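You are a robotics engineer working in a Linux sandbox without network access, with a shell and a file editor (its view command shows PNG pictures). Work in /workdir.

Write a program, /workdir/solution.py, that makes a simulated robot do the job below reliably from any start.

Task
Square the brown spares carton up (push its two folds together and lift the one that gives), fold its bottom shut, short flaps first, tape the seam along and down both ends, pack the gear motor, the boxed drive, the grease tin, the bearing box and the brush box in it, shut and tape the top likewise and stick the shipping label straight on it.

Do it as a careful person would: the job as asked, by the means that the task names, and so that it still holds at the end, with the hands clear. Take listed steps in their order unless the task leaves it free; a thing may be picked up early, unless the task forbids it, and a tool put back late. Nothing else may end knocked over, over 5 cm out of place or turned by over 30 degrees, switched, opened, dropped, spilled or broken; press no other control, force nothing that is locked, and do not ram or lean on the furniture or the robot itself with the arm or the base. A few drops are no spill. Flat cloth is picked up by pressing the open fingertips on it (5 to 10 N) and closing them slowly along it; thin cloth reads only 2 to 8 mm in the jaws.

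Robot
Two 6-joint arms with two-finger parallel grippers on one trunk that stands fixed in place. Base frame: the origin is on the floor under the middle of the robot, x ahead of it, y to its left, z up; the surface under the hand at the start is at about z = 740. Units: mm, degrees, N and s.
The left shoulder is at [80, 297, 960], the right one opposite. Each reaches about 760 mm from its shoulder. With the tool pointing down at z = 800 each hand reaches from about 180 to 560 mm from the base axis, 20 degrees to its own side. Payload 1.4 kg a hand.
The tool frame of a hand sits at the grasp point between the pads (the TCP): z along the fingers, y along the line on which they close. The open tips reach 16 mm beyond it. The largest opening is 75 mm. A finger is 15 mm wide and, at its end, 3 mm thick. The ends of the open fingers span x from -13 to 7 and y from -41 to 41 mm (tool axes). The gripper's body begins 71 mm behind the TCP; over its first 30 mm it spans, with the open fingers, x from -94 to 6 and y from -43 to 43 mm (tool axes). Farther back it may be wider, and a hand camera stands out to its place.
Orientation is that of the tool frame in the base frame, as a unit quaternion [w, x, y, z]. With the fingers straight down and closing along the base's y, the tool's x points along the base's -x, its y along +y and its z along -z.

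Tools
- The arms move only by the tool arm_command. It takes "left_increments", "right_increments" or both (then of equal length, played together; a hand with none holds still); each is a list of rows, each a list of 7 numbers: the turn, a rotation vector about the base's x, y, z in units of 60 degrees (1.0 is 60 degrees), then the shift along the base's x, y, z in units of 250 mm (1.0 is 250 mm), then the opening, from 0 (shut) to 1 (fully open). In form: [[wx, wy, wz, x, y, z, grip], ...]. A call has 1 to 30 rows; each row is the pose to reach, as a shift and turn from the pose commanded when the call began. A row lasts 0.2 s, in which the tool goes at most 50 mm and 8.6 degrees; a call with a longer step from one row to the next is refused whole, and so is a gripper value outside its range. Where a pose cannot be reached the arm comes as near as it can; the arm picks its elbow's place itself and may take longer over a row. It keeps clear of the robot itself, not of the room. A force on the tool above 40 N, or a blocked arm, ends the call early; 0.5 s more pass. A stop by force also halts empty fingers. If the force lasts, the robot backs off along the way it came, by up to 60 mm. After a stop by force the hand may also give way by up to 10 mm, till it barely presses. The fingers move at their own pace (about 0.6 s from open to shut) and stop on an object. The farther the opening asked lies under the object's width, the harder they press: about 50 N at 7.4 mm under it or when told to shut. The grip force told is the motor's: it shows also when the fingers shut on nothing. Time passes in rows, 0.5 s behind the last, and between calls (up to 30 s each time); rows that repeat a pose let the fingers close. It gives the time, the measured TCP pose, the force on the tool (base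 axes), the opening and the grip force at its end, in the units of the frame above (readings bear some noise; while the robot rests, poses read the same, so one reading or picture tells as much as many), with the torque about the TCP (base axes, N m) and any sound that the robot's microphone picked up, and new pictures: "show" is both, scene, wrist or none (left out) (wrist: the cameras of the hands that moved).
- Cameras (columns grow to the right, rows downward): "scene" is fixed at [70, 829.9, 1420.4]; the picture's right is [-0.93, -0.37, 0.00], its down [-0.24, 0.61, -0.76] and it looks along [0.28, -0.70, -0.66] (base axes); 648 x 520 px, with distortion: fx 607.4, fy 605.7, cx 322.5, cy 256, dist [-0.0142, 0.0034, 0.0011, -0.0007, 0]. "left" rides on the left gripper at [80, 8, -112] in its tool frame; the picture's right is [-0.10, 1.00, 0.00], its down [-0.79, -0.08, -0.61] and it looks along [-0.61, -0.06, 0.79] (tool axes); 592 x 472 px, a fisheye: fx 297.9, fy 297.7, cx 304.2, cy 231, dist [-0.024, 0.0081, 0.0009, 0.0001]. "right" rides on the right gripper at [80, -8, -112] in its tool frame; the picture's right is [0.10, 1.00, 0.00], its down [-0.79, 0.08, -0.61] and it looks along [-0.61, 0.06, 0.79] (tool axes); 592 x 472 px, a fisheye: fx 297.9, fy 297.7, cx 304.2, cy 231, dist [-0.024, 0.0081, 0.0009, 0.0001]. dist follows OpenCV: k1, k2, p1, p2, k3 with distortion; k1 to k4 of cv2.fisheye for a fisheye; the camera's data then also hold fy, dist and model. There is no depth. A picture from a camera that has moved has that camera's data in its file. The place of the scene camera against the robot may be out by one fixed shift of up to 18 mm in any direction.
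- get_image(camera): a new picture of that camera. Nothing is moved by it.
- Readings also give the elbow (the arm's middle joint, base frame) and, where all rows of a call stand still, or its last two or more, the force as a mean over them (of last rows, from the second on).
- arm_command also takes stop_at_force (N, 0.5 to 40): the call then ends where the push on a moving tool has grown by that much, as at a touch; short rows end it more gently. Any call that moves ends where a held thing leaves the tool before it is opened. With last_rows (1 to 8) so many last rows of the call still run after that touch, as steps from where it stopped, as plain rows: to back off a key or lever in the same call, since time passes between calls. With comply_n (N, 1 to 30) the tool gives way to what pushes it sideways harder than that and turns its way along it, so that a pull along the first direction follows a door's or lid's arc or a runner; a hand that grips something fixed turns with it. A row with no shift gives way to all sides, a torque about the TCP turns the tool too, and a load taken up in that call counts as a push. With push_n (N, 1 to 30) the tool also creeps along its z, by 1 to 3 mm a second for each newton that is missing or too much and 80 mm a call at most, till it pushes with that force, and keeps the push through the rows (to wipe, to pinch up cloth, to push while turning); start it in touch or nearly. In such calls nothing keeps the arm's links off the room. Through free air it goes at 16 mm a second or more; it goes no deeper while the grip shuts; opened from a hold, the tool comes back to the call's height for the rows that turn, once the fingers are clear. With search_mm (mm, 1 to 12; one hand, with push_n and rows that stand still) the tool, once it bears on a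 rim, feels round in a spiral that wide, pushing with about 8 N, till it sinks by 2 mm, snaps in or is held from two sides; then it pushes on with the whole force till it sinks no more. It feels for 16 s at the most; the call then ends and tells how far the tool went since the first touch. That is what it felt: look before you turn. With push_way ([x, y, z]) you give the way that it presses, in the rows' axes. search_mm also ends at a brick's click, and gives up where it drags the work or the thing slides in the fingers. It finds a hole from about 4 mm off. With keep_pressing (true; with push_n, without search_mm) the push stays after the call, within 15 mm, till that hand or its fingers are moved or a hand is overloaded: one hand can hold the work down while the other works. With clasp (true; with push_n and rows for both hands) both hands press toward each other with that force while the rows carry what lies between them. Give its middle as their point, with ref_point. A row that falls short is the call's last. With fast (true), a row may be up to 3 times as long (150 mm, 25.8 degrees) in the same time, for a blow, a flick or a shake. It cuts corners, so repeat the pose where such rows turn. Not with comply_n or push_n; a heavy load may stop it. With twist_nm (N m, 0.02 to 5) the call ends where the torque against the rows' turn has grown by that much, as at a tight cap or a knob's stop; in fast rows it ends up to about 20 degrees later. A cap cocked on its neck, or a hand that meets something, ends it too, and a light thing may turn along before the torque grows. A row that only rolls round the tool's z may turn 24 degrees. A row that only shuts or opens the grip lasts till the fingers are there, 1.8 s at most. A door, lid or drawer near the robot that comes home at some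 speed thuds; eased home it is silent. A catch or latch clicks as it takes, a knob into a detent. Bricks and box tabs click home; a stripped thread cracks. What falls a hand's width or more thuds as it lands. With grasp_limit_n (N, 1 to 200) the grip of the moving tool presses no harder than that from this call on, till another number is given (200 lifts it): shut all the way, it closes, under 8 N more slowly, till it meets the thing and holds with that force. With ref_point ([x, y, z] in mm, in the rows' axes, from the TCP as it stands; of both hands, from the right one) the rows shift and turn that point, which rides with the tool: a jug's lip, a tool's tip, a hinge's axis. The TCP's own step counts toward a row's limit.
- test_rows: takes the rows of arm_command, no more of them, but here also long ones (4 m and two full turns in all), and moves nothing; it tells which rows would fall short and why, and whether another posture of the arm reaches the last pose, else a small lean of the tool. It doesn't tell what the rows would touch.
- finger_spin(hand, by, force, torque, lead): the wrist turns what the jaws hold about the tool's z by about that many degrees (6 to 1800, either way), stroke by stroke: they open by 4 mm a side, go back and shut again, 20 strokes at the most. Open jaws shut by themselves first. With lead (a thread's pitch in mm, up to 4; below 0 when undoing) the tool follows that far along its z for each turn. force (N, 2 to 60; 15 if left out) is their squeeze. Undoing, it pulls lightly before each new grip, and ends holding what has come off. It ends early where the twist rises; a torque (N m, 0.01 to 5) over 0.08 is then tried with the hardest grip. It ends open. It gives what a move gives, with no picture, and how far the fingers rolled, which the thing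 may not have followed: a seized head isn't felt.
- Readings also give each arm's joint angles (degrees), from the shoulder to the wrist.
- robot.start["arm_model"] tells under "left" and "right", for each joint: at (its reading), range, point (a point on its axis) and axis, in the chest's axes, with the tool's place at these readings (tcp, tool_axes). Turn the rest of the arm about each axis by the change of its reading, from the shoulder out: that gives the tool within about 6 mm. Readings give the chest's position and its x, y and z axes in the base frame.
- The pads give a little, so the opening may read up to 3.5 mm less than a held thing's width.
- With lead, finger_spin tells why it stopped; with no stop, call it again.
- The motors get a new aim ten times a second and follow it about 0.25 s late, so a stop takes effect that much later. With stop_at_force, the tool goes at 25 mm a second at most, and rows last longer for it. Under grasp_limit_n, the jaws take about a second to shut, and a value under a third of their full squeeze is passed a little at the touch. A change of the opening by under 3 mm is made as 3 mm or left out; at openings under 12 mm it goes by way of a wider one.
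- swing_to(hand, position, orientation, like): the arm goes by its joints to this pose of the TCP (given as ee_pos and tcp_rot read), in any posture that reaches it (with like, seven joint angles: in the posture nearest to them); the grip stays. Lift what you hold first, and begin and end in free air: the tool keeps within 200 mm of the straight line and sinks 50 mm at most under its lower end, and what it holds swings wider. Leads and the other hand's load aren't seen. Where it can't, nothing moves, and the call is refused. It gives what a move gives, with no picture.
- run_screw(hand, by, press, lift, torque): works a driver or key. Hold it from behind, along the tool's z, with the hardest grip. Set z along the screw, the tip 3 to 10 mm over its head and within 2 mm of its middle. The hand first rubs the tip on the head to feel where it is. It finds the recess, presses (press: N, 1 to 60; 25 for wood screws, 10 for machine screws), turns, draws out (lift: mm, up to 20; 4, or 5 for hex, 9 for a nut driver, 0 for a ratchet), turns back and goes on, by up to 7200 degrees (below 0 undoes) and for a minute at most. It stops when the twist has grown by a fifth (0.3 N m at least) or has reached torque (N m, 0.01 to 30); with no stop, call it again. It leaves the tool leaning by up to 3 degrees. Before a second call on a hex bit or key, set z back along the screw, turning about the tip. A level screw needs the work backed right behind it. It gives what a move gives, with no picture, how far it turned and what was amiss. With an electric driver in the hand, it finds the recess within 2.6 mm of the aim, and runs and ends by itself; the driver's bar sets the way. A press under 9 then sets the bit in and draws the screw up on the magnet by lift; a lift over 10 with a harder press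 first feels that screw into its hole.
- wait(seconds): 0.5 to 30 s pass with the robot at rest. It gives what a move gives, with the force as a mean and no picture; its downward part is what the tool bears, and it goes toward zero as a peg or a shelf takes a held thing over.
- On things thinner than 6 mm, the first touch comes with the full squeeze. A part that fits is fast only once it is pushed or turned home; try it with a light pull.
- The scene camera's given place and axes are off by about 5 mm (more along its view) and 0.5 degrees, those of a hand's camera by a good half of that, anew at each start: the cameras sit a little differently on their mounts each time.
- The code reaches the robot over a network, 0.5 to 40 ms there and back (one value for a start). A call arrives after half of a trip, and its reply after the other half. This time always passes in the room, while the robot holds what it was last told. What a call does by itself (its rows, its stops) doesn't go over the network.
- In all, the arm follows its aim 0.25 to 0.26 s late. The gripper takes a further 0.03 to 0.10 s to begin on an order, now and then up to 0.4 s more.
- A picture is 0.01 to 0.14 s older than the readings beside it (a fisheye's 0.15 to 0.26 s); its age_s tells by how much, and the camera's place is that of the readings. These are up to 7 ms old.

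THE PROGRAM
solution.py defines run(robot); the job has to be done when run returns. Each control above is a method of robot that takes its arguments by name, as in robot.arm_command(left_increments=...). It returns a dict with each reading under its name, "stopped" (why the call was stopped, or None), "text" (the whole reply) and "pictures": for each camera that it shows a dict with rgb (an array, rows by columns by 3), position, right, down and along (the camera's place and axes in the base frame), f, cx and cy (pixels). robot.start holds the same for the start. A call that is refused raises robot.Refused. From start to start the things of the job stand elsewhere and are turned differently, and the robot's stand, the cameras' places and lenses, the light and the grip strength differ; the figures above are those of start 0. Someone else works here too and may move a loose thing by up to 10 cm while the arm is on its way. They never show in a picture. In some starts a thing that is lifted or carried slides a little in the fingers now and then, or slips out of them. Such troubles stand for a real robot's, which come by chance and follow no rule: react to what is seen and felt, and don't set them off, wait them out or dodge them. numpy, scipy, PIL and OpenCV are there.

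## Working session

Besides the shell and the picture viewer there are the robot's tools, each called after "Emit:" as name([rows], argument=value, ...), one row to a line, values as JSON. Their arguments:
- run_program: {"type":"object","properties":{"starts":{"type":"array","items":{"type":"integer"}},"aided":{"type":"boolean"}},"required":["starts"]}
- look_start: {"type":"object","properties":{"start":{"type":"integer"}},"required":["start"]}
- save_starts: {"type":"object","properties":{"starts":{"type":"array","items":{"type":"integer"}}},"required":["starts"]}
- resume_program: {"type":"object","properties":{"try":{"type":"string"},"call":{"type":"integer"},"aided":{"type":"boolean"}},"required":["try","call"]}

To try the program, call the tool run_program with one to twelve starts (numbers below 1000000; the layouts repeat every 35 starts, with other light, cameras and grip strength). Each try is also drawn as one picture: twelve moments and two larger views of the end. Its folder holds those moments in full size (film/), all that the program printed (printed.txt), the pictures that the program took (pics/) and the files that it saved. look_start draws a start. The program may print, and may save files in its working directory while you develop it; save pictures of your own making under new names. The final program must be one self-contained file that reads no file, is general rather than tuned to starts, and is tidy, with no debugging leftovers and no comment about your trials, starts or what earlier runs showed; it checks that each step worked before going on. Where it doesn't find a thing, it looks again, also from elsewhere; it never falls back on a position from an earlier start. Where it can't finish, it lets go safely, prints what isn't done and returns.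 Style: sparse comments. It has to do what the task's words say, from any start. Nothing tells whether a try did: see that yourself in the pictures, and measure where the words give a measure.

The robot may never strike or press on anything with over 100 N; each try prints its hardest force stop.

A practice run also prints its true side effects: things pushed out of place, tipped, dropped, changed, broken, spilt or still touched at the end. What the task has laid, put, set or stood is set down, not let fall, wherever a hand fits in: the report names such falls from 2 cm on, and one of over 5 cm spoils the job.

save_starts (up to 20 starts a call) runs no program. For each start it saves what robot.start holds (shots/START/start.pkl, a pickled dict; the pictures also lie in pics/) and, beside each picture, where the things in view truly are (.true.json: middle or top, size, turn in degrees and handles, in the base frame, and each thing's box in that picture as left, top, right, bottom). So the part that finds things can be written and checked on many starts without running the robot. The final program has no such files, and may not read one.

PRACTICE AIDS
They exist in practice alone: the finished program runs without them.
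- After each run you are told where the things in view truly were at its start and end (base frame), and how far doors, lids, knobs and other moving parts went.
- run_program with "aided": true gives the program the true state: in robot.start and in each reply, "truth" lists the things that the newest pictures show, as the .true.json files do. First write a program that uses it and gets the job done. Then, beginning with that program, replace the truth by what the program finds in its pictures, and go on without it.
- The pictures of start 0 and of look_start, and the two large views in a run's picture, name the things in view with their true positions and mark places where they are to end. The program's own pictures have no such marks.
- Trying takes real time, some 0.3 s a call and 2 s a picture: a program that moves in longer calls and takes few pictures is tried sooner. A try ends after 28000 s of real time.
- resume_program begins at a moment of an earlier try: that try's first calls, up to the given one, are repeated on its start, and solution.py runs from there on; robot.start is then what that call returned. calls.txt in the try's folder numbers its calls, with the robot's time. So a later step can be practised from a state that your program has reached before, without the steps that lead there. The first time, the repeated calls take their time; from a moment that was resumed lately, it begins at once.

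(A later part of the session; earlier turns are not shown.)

```bash
cd /workdir; grep -n "def fold_pair" -A 110 src/job.py
```

```text
356:    def fold_pair(self, deep, dwell=.5, lead=0):
357-        """Folds the flaps to the left and right, as far as the last of the given stages, and lets go.
358-
359-        The hand whose flap is farther in goes ahead by itself up to the stage `lead`.
360-        """
361-        arms, c = self.arms, self.carton
362-        angles = {h: c.flaps[c.facing(SIDE[h] * Y)] for h in HANDS}
363-        leader, least = max(HANDS, key=angles.get), min(angles.values())
364-        under = [(-110, 5, 45), (-64, 5, 45), (-50, 36, 45)] if least < -45 else [(-72, 50, 45)] if least < -12 else []
365-        there = under + [(-30, 50, 45), (0, 48, 45), (28, 47, 45), (48, 42, 45), (54, 20, 42)] + deep
366-        stages = np.array(there + deep[-2::-1] + [(52, 15, 38), (40, 50, 42), (5, 80, 42), (-35, 85, 45)], float)
367-        boxes = TRUNK + self.boxes('carton') + [box for k in range(4) if k % 2 != c.facing(Y) % 2
368-                                                for box in c.boxes()[2 * k:2 * k + 2]]
369-
370-        def score(x):
371-            room = [ease(h, *self.fork(h, x[:, (0, 1 + i)], *stages.T), hand_balls(75), boxes).min(-1)
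372-                    for i, h in enumerate(HANDS)]
373-            return np.minimum(np.minimum(*room), 14) - np.abs(x - (15, 0, 0)) @ (.08, .08, .08)
374-
375-        x = search(score, (0, -10, -10), (50, 30, 30), size=60, rounds=5)[0]
376-        self.note('fork', x, score(x[None]))
377-        ways = {h: [(p, R, 1) for p, R in zip(*(a[0] for a in self.fork(h, x[None, (0, 1 + i)], *stages.T)))]
378-                for i, h in enumerate(HANDS)}
379-        last = len(there) - 1
380-        self.travel(**{h: way[0] for h, way in ways.items()})
381-        arms.move({h: way[1:2] for h, way in ways.items()}, speed=70)
382-        for k in range(2, lead + 1):
383-            arms.track({leader: ways[leader][k]}, tries=1)
384-        for k in range(2, last):
385-            arms.track({h: way[k] for h, way in ways.items() if h != leader or k > lead}, tries=1)
386-        arms.track({h: way[last] for h, way in ways.items()}, within=2.5, tries=4)
387-        arms.ask('wait', seconds=dwell)
388-        self.watch('over')
389-        arms.move({h: way[last + 1:] for h, way in ways.items()}, speed=90)
390-
391-    def fold_short(self):
392-        deepest, dwell = ((44, -33, 23), 28) if self.upright() else ((34, -44, 19), 5)
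393-        for _ in range(2):
394-            self.place_carton()
395-            self.fold_pair([(54, 0, 35), (48, -24, 27), deepest], dwell)
396-            self.carton.flaps[::2] = 88
397-            self.see_carton()
398-            if self.carton.flaps[::2].min() > 72:
399-                break
400-
401-    def bending(self, hand, stages, lo, hi, best):
402-        """Poses for pinching the flap on a hand's side, at stages (the flap's angle, the distance from its crease)."""
403-        c, s = self.carton, SIDE[hand]
404-        k = c.facing(s * Y)
405-        angle, up = np.array(stages, float).T
406-        F = rot(Z, c.az + 90 * k) @ rot(-Y, angle)
407-
408-        def poses(x):
409-            return c.crease(k) + apply(F, vec(0, s * x[:, 1:], up)), F @ aimed(-90 * s, x[:, :1])
410-
411-        x = self.best(hand, poses, lo, hi, 30, ['carton'], lambda x: np.abs(x - best) @ (.1, .1))[0]
412-        return list(zip(*(a[0] for a in poses(x[None]))))
413-
414-    def start_long_flap(self):
415-        """Bends the left long flap over the short ones, while the right hand's open fingers between them hold both down."""
416-        self.place_carton(for_taping=True)
417-        arms, c = self.arms, self.carton
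418-        k = c.facing(Y)
419-        bent = Carton(c.centre, c.az, c.hinge, 30 * (np.arange(4) == k)).boxes()
420-
421-        def poses(x):
422-            return tipped(c.at(0, 0, c.hinge - TABLE + vec(105, 25, -17)) - x[:, 1:, None] * c.out(k),
423-                          aimed(azimuth(c.out(k)), x[:, :1]).repeat(3, 1))[:2]
424-
425-        x = self.best('right', poses, (15, 0), (35, 30), 75, ['carton'], extra=bent[2:4] + bent[6:], enough=30)[0]
426-        hold = [(p, R, 1) for p, R in zip(*(a[0] for a in poses(x[None])))]
427-        way = self.bending('left', [(0, 120), (0, 62), (28, 62), (42, 62), (57, 62), (28, 62), (28, 125)],
428-                           (45, 75), (60, 95), (52, 90))
429-
430-        def go(stages, grip):
431-            arms.move({'left': [(*way[k], grip) for k in stages]}, speed=70, turn=25)
432-
433-        self.travel(right=hold[0], left=(*way[0], .6))
434-        go([1], .6)
435-        self.pinch('left')
436-        arms.move({'right': hold[1:]}, speed=50)
437-        self.watch('wedged')
438-        go([2], 0)
439-        self.watch('started')
440-        arms.move({'right': [hold[1], hold[0], (hold[0][0] - 110 * c.out(k) + 20 * Z, *hold[0][1:])]}, speed=100)
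441-        go([3, 4], 0)
442-        arms.ask('wait', seconds=12)
443-        self.watch('bent')
444-        go([5], 0)
445-        go([5, 6], .4)
446-        c.flaps[k] = 30
447-        self.see_carton()
448-
449-    def fold_long(self):
450-        self.place_carton(for_taping=True)
451-        self.fold_pair([(55, 10, 38), (55, 2, 35)], lead=4 if self.upright() else 0)
452-        self.carton.flaps[1::2] = 50
453-        self.see_carton()
454-
455-    def pinning(self, along, force=0, up=0):
456-        """The left hand's open fingers on both long flaps."""
457-        c = self.carton
458-        return pushing('left', c.lid(along, 0, up), aimed(c.az, 29), -force * Z, 1)
459-
460-    def hold_shut(self):
461-        arms = self.arms
462-        self.travel(left=self.pinning(-50, up=75))
463-        for height in (45, 22, 5, 2):
464-            arms.track({'left': self.pinning(-50, up=height)}, tries=1)
465-        arms.move({'left': [self.pinning(-50, 20)]}, speed=40)
466-        self.carton.flaps[:] = 90
```

```bash
cd /workdir; sed -n 1,355p src/job.py
```

```text
class Job:
    def __init__(self, robot):
        self.arms = Arms(robot)
        self.things, self.corner = {}, None
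        self.gun_home = self.gun_grip = None
        self.label_pinches = 0
        self.guesses = []  # how else the carton may lie, should the move that is under way fail
        self.load = None  # the hand that holds a loose thing, the thing as it lay, and a way to put it back

    @property
    def carton(self):
        return self.things['carton']

    def upright(self):
        return self.carton.name == 'carton' and self.carton.hinge == UPRIGHT

    def boxes(self, *skip):
        rear = block(self.corner + vec(720, 700, 0), 0, (400, 2000, 240))
        return [rear] + [box for name, thing in self.things.items() if name not in skip for box in thing.boxes()]

    def travel(self, loads=None, **goals):
        self.arms.travel(goals, self.boxes(), loads)

    def best(self, hand, poses, lo, hi, opening=0, skip=(), cost=None, enough=15, extra=()):
        """The choice within bounds for which a run of poses is easiest to take."""
        boxes, balls = TRUNK + self.boxes(*skip) + list(extra), hand_balls(opening)

        def score(x):
            return np.minimum(ease(hand, *poses(x), balls, boxes).min(-1), enough) - (cost(x) if cost else 0)

        x = search(score, lo, hi, size=120)[0]
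        return x, ease(hand, *poses(x[None]), balls, boxes).min()

    # Looking

    def views(self, *hands):
        return [View(self.arms.picture(h)) for h in hands]

    def survey(self):
        views = []
        for az, r, z, tilt in ((0, 110, 1135, 10), (20, 170, 1150, 18), (-14, 200, 1155, 20),
                               (5, 270, 1130, 28), (-30, 150, 1140, 15)):
            goals = {}
            for h in HANDS:
                R = aimed(az * SIDE[h], tilt)
                goals[h] = vec(60, 300 * SIDE[h], z) + r * heading(az * SIDE[h]) - R @ CAMERA[h], R, 0
            self.arms.travel(goals, [])
            views += self.views(*HANDS)
            flat = len(views) > 4 and find(views, Thing('flat carton', X, 0), [], 1)
            if flat:
                self.corner, self.things = find_all(flat)
                if len(self.things) == len(LOOKS):
                    return self.arms.calibration.learn(flat)
        found, self.things = [thing.name for thing in self.things.values()], {}
        raise Failed('not found: ' + ', '.join(name for name in LOOKS if name not in found))

    def look(self, target, far, tilt, swing, hands=HANDS):
        """Views of a point, each hand's from its own side."""
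        goals = {}
        for h in hands:
            az = azimuth(target - vec(100, 400 * SIDE[h], 0)) + swing * SIDE[h]
            goals[h] = self.arms.viewpoint(h, target, self.boxes(), az, tilt, far, goals.get(OTHER[h]))
        self.travel(**goals)
        return self.views(*hands)

    def others(self, name):
        return [box for other, thing in self.things.items() if other != name for box in thing.boxes()]

    def update_carton(self, views, least=.6):
        """Brings the carton's place and flaps up to date, if at least that share of its outline is seen."""
        fits = []
        for guess in [self.carton] + self.guesses[::-1]:
            fits.append(fit_carton(views, guess, self.others('carton')))
            if fits[-1].support()[1] > .8:
                break
        fit = max((fit for fit in fits if fit.support()[1] > least), key=lambda fit: fit.support()[0], default=None)
        if not fit:
            return False
        self.things['carton'], self.guesses = fit.thing, []
        if fit.support()[1] > .75:
            self.arms.calibration.learn(fit)
        fit.settled()
        return True

    def confirm_carton(self):
        """A last look from where the hands are."""
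        before = self.carton
        self.update_carton(self.views(*HANDS))
        if norm(self.carton.centre - before.centre) > 25:
            raise Moved('the carton has moved')
        return self.carton

    def see_carton(self):
        c = self.carton
        target = c.lid() if c.name == 'carton' else c.at(-35, 0, .7 * c.size[2])
        for far, tilt, swing, least in ((400 if c.name == 'lying carton' else 340, 38, 0, .73),
                                        (430, 28, 25, .67), (400, 45, -20, .6)):
            views = self.look(target, far, tilt, swing)
            if self.update_carton(views, least):
                c = self.carton
                if c.name == 'carton' and (c.taped or is_taped(views, c)):
                    c.taped, c.labelled, c.flaps[:] = True, is_labelled(views, c), 90
                return
        raise Failed('the carton is not as it should be')

    def spot(self, name, views, within=130, fallen=False):
        """Updates the place of a loose thing, as the hand that looks at it has to go by it. Tells whether it was seen."""
        old = self.things[name]
        shapes = [old, old.rolled()] if fallen and 'box' in name else [old]
        fits = [find(views, shape.put(old.centre, old.az), self.others(name), norm(GRID - old.centre) < within, True)
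                for shape in shapes]
        fit = max(filter(None, fits), key=lambda fit: fit.value + .05 * (fit is fits[0]), default=None)
        if fit and name == 'label feeder' and fit.support()[1] < .7:  # a label that lies elsewhere fits in part
            return False
        if fit:
            new, centre = fit.thing, fit.thing.centre - fit.errors[:, 3:].mean(0)
            self.things[name] = new.put(centre, old.az + wrap(new.az - old.az, new.period), centre[2])
        return bool(fit)

    def confirm(self, name, hand, within, needed=True):
        """A last look at a loose thing from where the hand is."""
        before = self.things[name]
        if not self.spot(name, self.views(hand)) and needed:
            raise Failed('the %s is not where it was' % name)
        now = self.things[name]
        if norm(now.centre - before.centre) > within or abs(wrap(now.az - before.az, 180)) > 18:
            raise Moved('the %s has moved' % name)

    def find_again(self, name):
        place = self.things[name].centre
        hands = [h for h in HANDS if SIDE[h] * place[1] > -100]
        return any(self.spot(name, self.look(place, *view, hands), within, True)
                   for within, *view in ((150, 300, 20, 0), (350, 380, 30, 35), (550, 380, 25, -35)))

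    def work_place(self, ahead=385):
        """The spot nearest the middle of both arms' reach where the carton can be turned."""
        boxes = self.boxes('carton') + (self.gun_home.boxes() if self.gun_home else [])

        def score(x):
            p = vec(x[:, 0], x[:, 1], TABLE + 10)
            room = np.minimum(gaps(p, 165, boxes), 0) + 3 * np.minimum(on_table(p, self.corner) - 105, 0)
            return room - .3 * norm(x - (ahead, 0))

        return vec(*search(score, (300, -150), (600, 200))[0], TABLE)

    # Squaring

    def slide_flat(self):
        """Drags the flat carton under two fingertips to where both hands have room at its folds."""
        arms, boxes = self.arms, TRUNK + self.boxes('carton')
        around, share = self.others('carton'), np.linspace(0, 1, 5)[:, None]
        around = marked(around, edge_marks(around, 25))

        def score(x):
            flat = self.carton
            centre, A = vec(x[:, :1], x[:, 1:2], TABLE), rot(Z, x[:, 2:3])
            rooms = [ease(h, centre + apply(A, p), A @ R, hand_balls(70 * k), boxes).min(-1)
                     for k, h in enumerate(HANDS) for p, R in [fold_poses(h, x[:, 3 + 2 * k:5 + 2 * k])]]
            underway = flat.centre + share * (centre - flat.centre)
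            passing = (around - underway[:, :, None]) @ rot(Z, flat.az + share.T * (x[:, 2:3] - flat.az))
            clear = (np.abs(passing) - vec(*flat.size) / 2)[..., :2].max(-1).min(-1)
            rooms += [clear[:, -1], 3 * (clear.min(1) - np.minimum(clear[:, 0], 5)) + 20,
                      on_table(centre[:, 0], self.corner) - 85]
            cost = np.abs(x - (385, 0, 0, *FOLD_CHOICE[2] * 2)) @ (.05, .02, .15, .2, .1, .2, .1)
            return -np.maximum(20 - np.array(rooms), 0).sum(0) - cost

        x = search(score, (300, -200, -30, *FOLD_CHOICE[0] * 2), (600, 200, 30, *FOLD_CHOICE[1] * 2), size=180, rounds=12)[0]
        goal = Thing('flat carton', x, x[2])
        along = np.clip(400 - (x[0] + self.carton.centre[0]) / 2, -40, 45)
        self.note('slide', x, 'from', self.carton.centre[:2], self.carton.az)

        def at(place, up=0, press=0, drag=0):
            points = [[flat.at(along, 135 * SIDE[h], 10 + up) for flat in (place, self.carton, goal)] for h in HANDS]
            pulls = [drag * unit(end - start) * ramp(norm(end - start), 0, 30) for _, start, end in points]
            return [pushing(h, p[0], aimed(place.az - 15 * SIDE[h], 6), pull - press * Z)
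                    for h, p, pull in zip(HANDS, points, pulls)]

        for _ in range(3):
            flat = self.carton
            if norm(flat.centre - goal.centre) < 16 and abs(flat.az - goal.az) < 5:
                return
            self.travel(**dict(zip(HANDS, at(flat, 45))))
            self.confirm_carton()
            arms.both([at(flat, 10), at(flat, 0, 8)], speed=50)
            arms.both([at(flat, 0, 8, 3), at(goal, 0, 8, 3)], speed=50)
            self.note('dragged', [(arms.tip(h) - goal.centre) @ rot(Z, goal.az) for h in HANDS])
            arms.both([at(goal), at(goal, 45)], speed=60)
            self.things['carton'] = goal
            self.see_carton()

    def square(self):
        """The left fingertips stop one fold. A right pad pushes and lifts the other, and bends the tube well past square."""
        self.slide_flat()
        arms, flat = self.arms, self.carton

        def choose(hand, opening):
            def poses(x):
                p, R = fold_poses(hand, x)
                return flat.centre + p @ rot(Z, flat.az).T, rot(Z, flat.az) @ R

            return self.best(hand, poses, *FOLD_CHOICE[:2], opening, ['carton'],
                             lambda x: np.abs(x - FOLD_CHOICE[2]) @ (.2, .15))[0]

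        x, y = choose('left', 0), choose('right', 70)
        A, C = vec(x[1], 206, 0), vec(y[1], -208, 0)

        def waypoint(hand, point, R, force):
            turn = rot(Z, flat.az)
            return pushing(hand, flat.at(*point), turn @ R, turn @ force, 70 / 75 * (hand == 'right'))

        def at(angle, push, press=0, stand=10, by=0 * Z):
            way = vec(0, cos(.41 * angle), -sin(.41 * angle))
            return (waypoint('left', *stopping(angle, x[0], A + by), -push * way * Y - stand * Z),
                    waypoint('right', *lifting(angle, y[0], C + by), push * way - press * Z))

        def tips():
            points = np.stack([arms.tip('left'), arms.tip('right') - 35 * arms.pose('right')[1][:, 1]])
            return (points - flat.centre) @ rot(Z, flat.az)

        self.travel(**dict(zip(HANDS, at(2, 0, 0, 0, 70 * Z))))
        flat = self.confirm_carton()
        arms.both([at(2, 0, 0, 0, 20 * Z)], speed=80)
        arms.both([at(2, 0, 4, 8)], speed=30)
        A, floor = tips()
        for height in (8, 6, 10, 4):  # the pad's edge has to meet the fold between its two layers, or the carton stays flat
            C = floor + height * Z
            arms.track({'right': at(2, 0)[1]}, within=1, tries=2, most=3)
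            arms.shift('right', 42 * heading(flat.az + 90), speed=35)
            A, C = tips()
            arms.both([at(2, 7)], speed=50)
            span = norm(np.subtract(*tips()))
            stages = (3, 12), (4.5, 17), (4.5, 22), (7, 22), (11, 22), (18, 17), (30, 10), (45, 7)
            arms.both([at(*stage) for stage in stages], speed=40)
            self.note('opened', height, span, span - norm(np.subtract(*tips())))
            if norm(np.subtract(*tips())) < 335:
                raise Failed('the fingers have slipped over a fold')
            if span - norm(np.subtract(*tips())) > 14:
                break
            arms.both([at(14, 7), at(2, 4), at(2, 0)], speed=60)
        else:
            raise Failed('the carton does not open')
        self.guesses = [flat, Lying('tube', flat.at(0, 77), flat.az)]
        arms.both([at(65, 5), at(88, 3.5)], speed=60)
        shift = float(np.clip((self.work_place() - flat.at(0, 77)) @ heading(flat.az + 90), -170, -50)) * Y
        arms.both([at(88, 3.5, 0, 0, 10 * Z), at(88, 3.5, 0, 0, 10 * Z + shift), at(90, 3, 9, 0, shift)], speed=70)
        self.things['carton'] = Lying('tube', flat.at(*(77 * Y + shift)), flat.az)
        self.watch('shifted')
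        arms.move({'left': [at(90, 0, 0, 0, shift + by)[0] for by in ((0, 30, 25), (-40, 60, 200), (-60, 150, 220))]}, speed=180)
        stages = (100, 2.5, 8), (112, 1.5, 7), (124, 1, 7), (136, 1, 8)
        arms.move({'right': [at(*stage, by=shift)[1] for stage in stages]}, speed=60)
        self.watch('over')
        arms.ask('wait', seconds=8)
        arms.move({'right': [at(angle, 0, press, by=shift)[1] for angle, press in ((124, 3), (112, 2), (100, 1), (88, 0))]
                   + [at(88, 0, by=shift + vec(0, -25, 60))[1]]}, speed=80)
        self.guesses = [flat]
        self.see_carton()

    def stand_up(self):
        """Tips the lying tube over its far end by its upper long flap, so that its bottom comes up."""
        arms, tube, place = self.arms, self.carton, self.work_place()
        # Each stage: the tube's tilt, the share of the way, the lift, the flap's bend, and how far the fingers are over its edge.
        tilt, share, lift, bend, depth = np.array([
            (0, 0, 0, 32, -32), (0, 0, 0, 32, 18), (15, 0, 0, 17, 18), (31, 0, 0, 0, 18), (31, 0, 25, 0, 18), (50, .5, 25, 0, 18),
            (70, 1, 25, 0, 18), (70, 1, 0, 0, 18), (80, 1, 0, 0, 18), (90, 1, 0, 0, 18), (90, 1, 0, 0, -42)], float).T[..., None]

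        def poses(x, s):
            A = rot(Z, tube.az + (s * x[:, 2:] - tube.az) * share.T) @ rot(Y, tilt[:, 0])
            F = A @ rot(Y, bend[:, 0])
            aside = s * (x[:, 1:2] + (18 - depth.T) * sin(x[:, :1]))
            pivot = tube.at(131) + share * (place - HALF[1] * heading(s * x[:, 2:]) - tube.at(131))
            p = pivot + lift * Z + apply(A, vec(-262, aside, 165))
            return p + depth * F[..., 0], F @ rot(Z, -s * x[:, :1]) @ frame(X, s * Y)

        options = {h: self.best(h, partial(poses, s=SIDE[h]), (0, -25, 0), (60, 60, 30), 60, ['carton'],
                                lambda x: np.abs(x - (30, 0, 0)) @ (.1, .15, .25), enough=10) for h in HANDS}
        hand = max(HANDS, key=lambda h: min(options[h][1], 10) - options[h][0] @ (0, .1, .1))
        way = list(zip(*(a[0] for a in poses(options[hand][0][None], SIDE[hand]))))
        self.rest(OTHER[hand])
        self.travel(**{hand: (*way[0], .8)})
        arms.move({hand: [(*way[1], .8), (*way[1], .5), (*way[2], .35), (*way[3], .2)]}, speed=70)
        self.pinch(hand)
        self.guesses = [Carton(place, 90 + SIDE[hand] * options[hand][0][2], STANDING)]
        arms.move({hand: [(*pose, 0) for pose in way[4:7]]}, speed=80)
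        arms.move({hand: [(*pose, 0) for pose in way[7:10]]}, speed=50)
        self.release(hand, way[10], self.guesses[0])

    def pinch(self, *hands):
        self.arms.move({h: [(*self.arms.aim(h)[:2], 0)] for h in hands}, hold=3, grasp_limit_n=200)
        if not all(1.2 < self.arms.opening(h) < 6 for h in hands):
            raise Failed('no flap between the fingers at %.1f mm' % self.arms.opening(hands[0]))

    def release(self, hand, away, carton):
        """Lets go of the carton where it has been set down, and looks at it."""
        self.things['carton'], self.guesses = carton, []
        self.arms.grip(hand, .5)
        self.arms.move({hand: [(*away, .5)]})
        self.see_carton()

    def rest(self, *hands):
        goals = {}
        for h in hands:
            goals[h] = vec(290, 290 * SIDE[h], 1040), aimed(-15 * SIDE[h], 25), 0
        self.travel(**goals)

    def turn_carton(self, place, az):
        """Carries the carton by an upright long flap to a place, with its seam toward az."""
        arms, c = self.arms, self.carton
        share = np.linspace(0, 1, 7)
        skew, along = (g.reshape(-1, 1) for g in np.meshgrid(np.arange(-10, 56, 5.0), np.arange(-45, 46, 15.0)))
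        boxes, options = TRUNK + self.boxes('carton'), []
        for hand, k, back, by in product(HANDS, (1, 3), (0, 180), wrap(az - c.az, 180) + vec(-180, 0, 180)):
            if abs(by) < 125 and abs(c.flaps[k]) < 15:
                hold = c.crease(k) - c.centre + 60 * Z + along[..., None] * c.out(0)
                p = c.centre + share[:, None] * (place - c.centre) + apply(rot(Z, by * share), hold)
                R = aimed(c.az + back + by * share, skew)
                room = np.minimum(ease(hand, p + 12 * Z, R, hand_balls(50), boxes).min(-1),
                                  ease(hand, p[:, 0], R[:, 0], PALM, c.boxes()))
                room = np.minimum(room, joints_for(hand, p[:, ::6] + 60 * Z, R[:, ::6])[1].min(-1) + 5)
                score = np.minimum(room, 15) - .08 * np.abs(along[:, 0]) - .02 * abs(by) - .03 * np.abs(skew[:, 0])
                i = score.argmax()
                options.append((score[i], hand, p[i], R[i], by))
        _, hand, p, R, by = max(options, key=lambda option: option[0])
        self.note('turn', _, hand, by)
        self.rest(OTHER[hand])
        self.travel(**{hand: (p[0] + 60 * Z, R[0], .65)})
        arms.move({hand: [(p[0], R[0], .65)]}, speed=70)
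        self.pinch(hand)
        self.guesses = [Carton(c.centre + f * (place - c.centre), wrap(c.az + f * by - 30, 180) + 30, c.hinge, c.flaps)
                        for f in (.33, .67, 1)]
        arms.move({hand: [(a + 14 * Z, b, 0) for a, b in zip(p, R)]}, speed=80, turn=30)
        arms.move({hand: [(p[-1], R[-1], 0)]}, speed=30)
        self.release(hand, (p[-1] + 60 * Z, R[-1]), self.guesses[-1])

    def place_carton(self, for_taping=False):
        """Sees that the carton is in its place: across the robot, or with its seam pointing between the shoulders."""
        place = self.work_place(405 if for_taping else 385)
        az, turn, shift = (.1 * place[1] - 24, 6, 30) if for_taping else (90, 10, 45)
        for _ in range(2):
            c = self.carton
            if (abs(wrap(c.az - az, 180)) > turn or norm(c.centre - place) > shift) and np.abs(c.flaps[1::2]).min() < 15:
                self.turn_carton(place, az)

    # Folding

    def fork(self, hand, x, inward, up, lean):
        """Open jaws at a hand's flap: the upper fingertip folds it, the lower one centres the carton from outside the wall."""
        c, s = self.carton, SIDE[hand]
        k = c.facing(s * Y)
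        S = aimed(azimuth(-c.out(k)), lean, -90 * s)
        R = S @ rot(-Y, x[:, 1:])
        upper = c.crease(k) - inward[:, None] * c.out(k) + up[:, None] * Z + x[:, :1, None] * S[..., 0]
        return upper - TIP * R[..., 2] - 38 * R[..., 1] * np.sign(R[..., 2:, 1]), R
```

```bash
cd /workdir; ls runs | tail -30
```

```text
113_start79
113_start80
113_start81
114_start75
114_start78
115_start78
116_start75
117_start78
118_start78
119_start75
120_start78
121_start75
122_start50
123_start82
123_start83
123_start84
123_start85
123_start86
123_start87
123_start88
123_start89
123_start90
123_start91
123_start92
123_start93
124_start83
125_start83
126_start83
127_start83
128_start83
```

```bash
cd /workdir; ls -la --time-style=full-iso runs | tail -8; for r in 124 125 126 127 128; do echo == $r; ls runs/${r}_start83 | head; wc -l runs/${r}_start83/calls.txt; tail -n 12 runs/${r}_start83/printed.txt | cut -c1-220; done; diff -r src src_123 && echo src same
```

```text
drwxr-xr-x   4 agent agent  4096 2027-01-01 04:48:13.013368130 +0000 123_start91
drwxr-xr-x   4 agent agent  4096 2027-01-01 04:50:34.685373308 +0000 123_start92
drwxr-xr-x   4 agent agent  4096 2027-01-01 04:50:31.001373173 +0000 123_start93
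drwxr-xr-x   4 agent agent  4096 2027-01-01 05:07:12.705409785 +0000 124_start83
drwxr-xr-x   4 agent agent  4096 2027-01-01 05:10:08.961416227 +0000 125_start83
drwxr-xr-x   4 agent agent  4096 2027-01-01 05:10:38.209417296 +0000 126_start83
drwxr-xr-x   4 agent agent  4096 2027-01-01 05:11:31.505419244 +0000 127_start83
drwxr-xr-x   4 agent agent  4096 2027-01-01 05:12:16.753420898 +0000 128_start83
== 124
calls.txt
film
film.png
log.pkl
log.txt
pics
printed.txt
solution.py
85 runs/124_start83/calls.txt
== 125
calls.txt
film
film.png
pics
printed.txt
solution.py
72 runs/125_start83/calls.txt
  ~ now c[377.   2. 871.] az88 tip0 lean0 w[83.7]  l[0. 0. 0.] r[0. 0. 0.]
left [ 312.7   62.3 1091.8] [ 0.4 -0.2 -0.9] 0.0
right [ 352.4  -99.1 1084.2] [ 0.1  0.6 -0.8] 0.0

== 126
calls.txt
film
film.png
pics
printed.txt
solution.py
73 runs/126_start83/calls.txt
  ~ now c[376.   2. 871.] az88 tip0 lean-0 w[83.7]  l[0. 0. 0.] r[0. 0. 0.]
left [353.4 175.9 933.7] [ 0.  -0.7 -0.7] 74.5
right [ 361.5 -168.5  937. ] [ 0.1  0.7 -0.7] 74.8

== 127
calls.txt
film
film.png
pics
printed.txt
solution.py
75 runs/127_start83/calls.txt
  ~ now c[372.  -1. 872.] az113 tip3 lean-3 w[48.5] lb=2 l[0. 0. 0.] r[0. 0. 0.]
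left [352.7 118.1 927.7] [ 0.  -0.7 -0.7] 74.5
right [ 358.7 -107.1  933.6] [ 0.1  0.7 -0.7] 74.8

== 128
calls.txt
film
film.png
pics
printed.txt
solution.py
81 runs/128_start83/calls.txt
  ~ now c[444. -13. 871.] az-37 tip0 lean0 w[59.5]  l[0. 0. 0.] r[0. 0. 0.]
left [354.6 123.  856.4] [ 0.1 -0.3 -1. ] 74.5
right [ 361.7 -106.9  861.9] [ 0.1  0.3 -0.9] 74.8

src same
```

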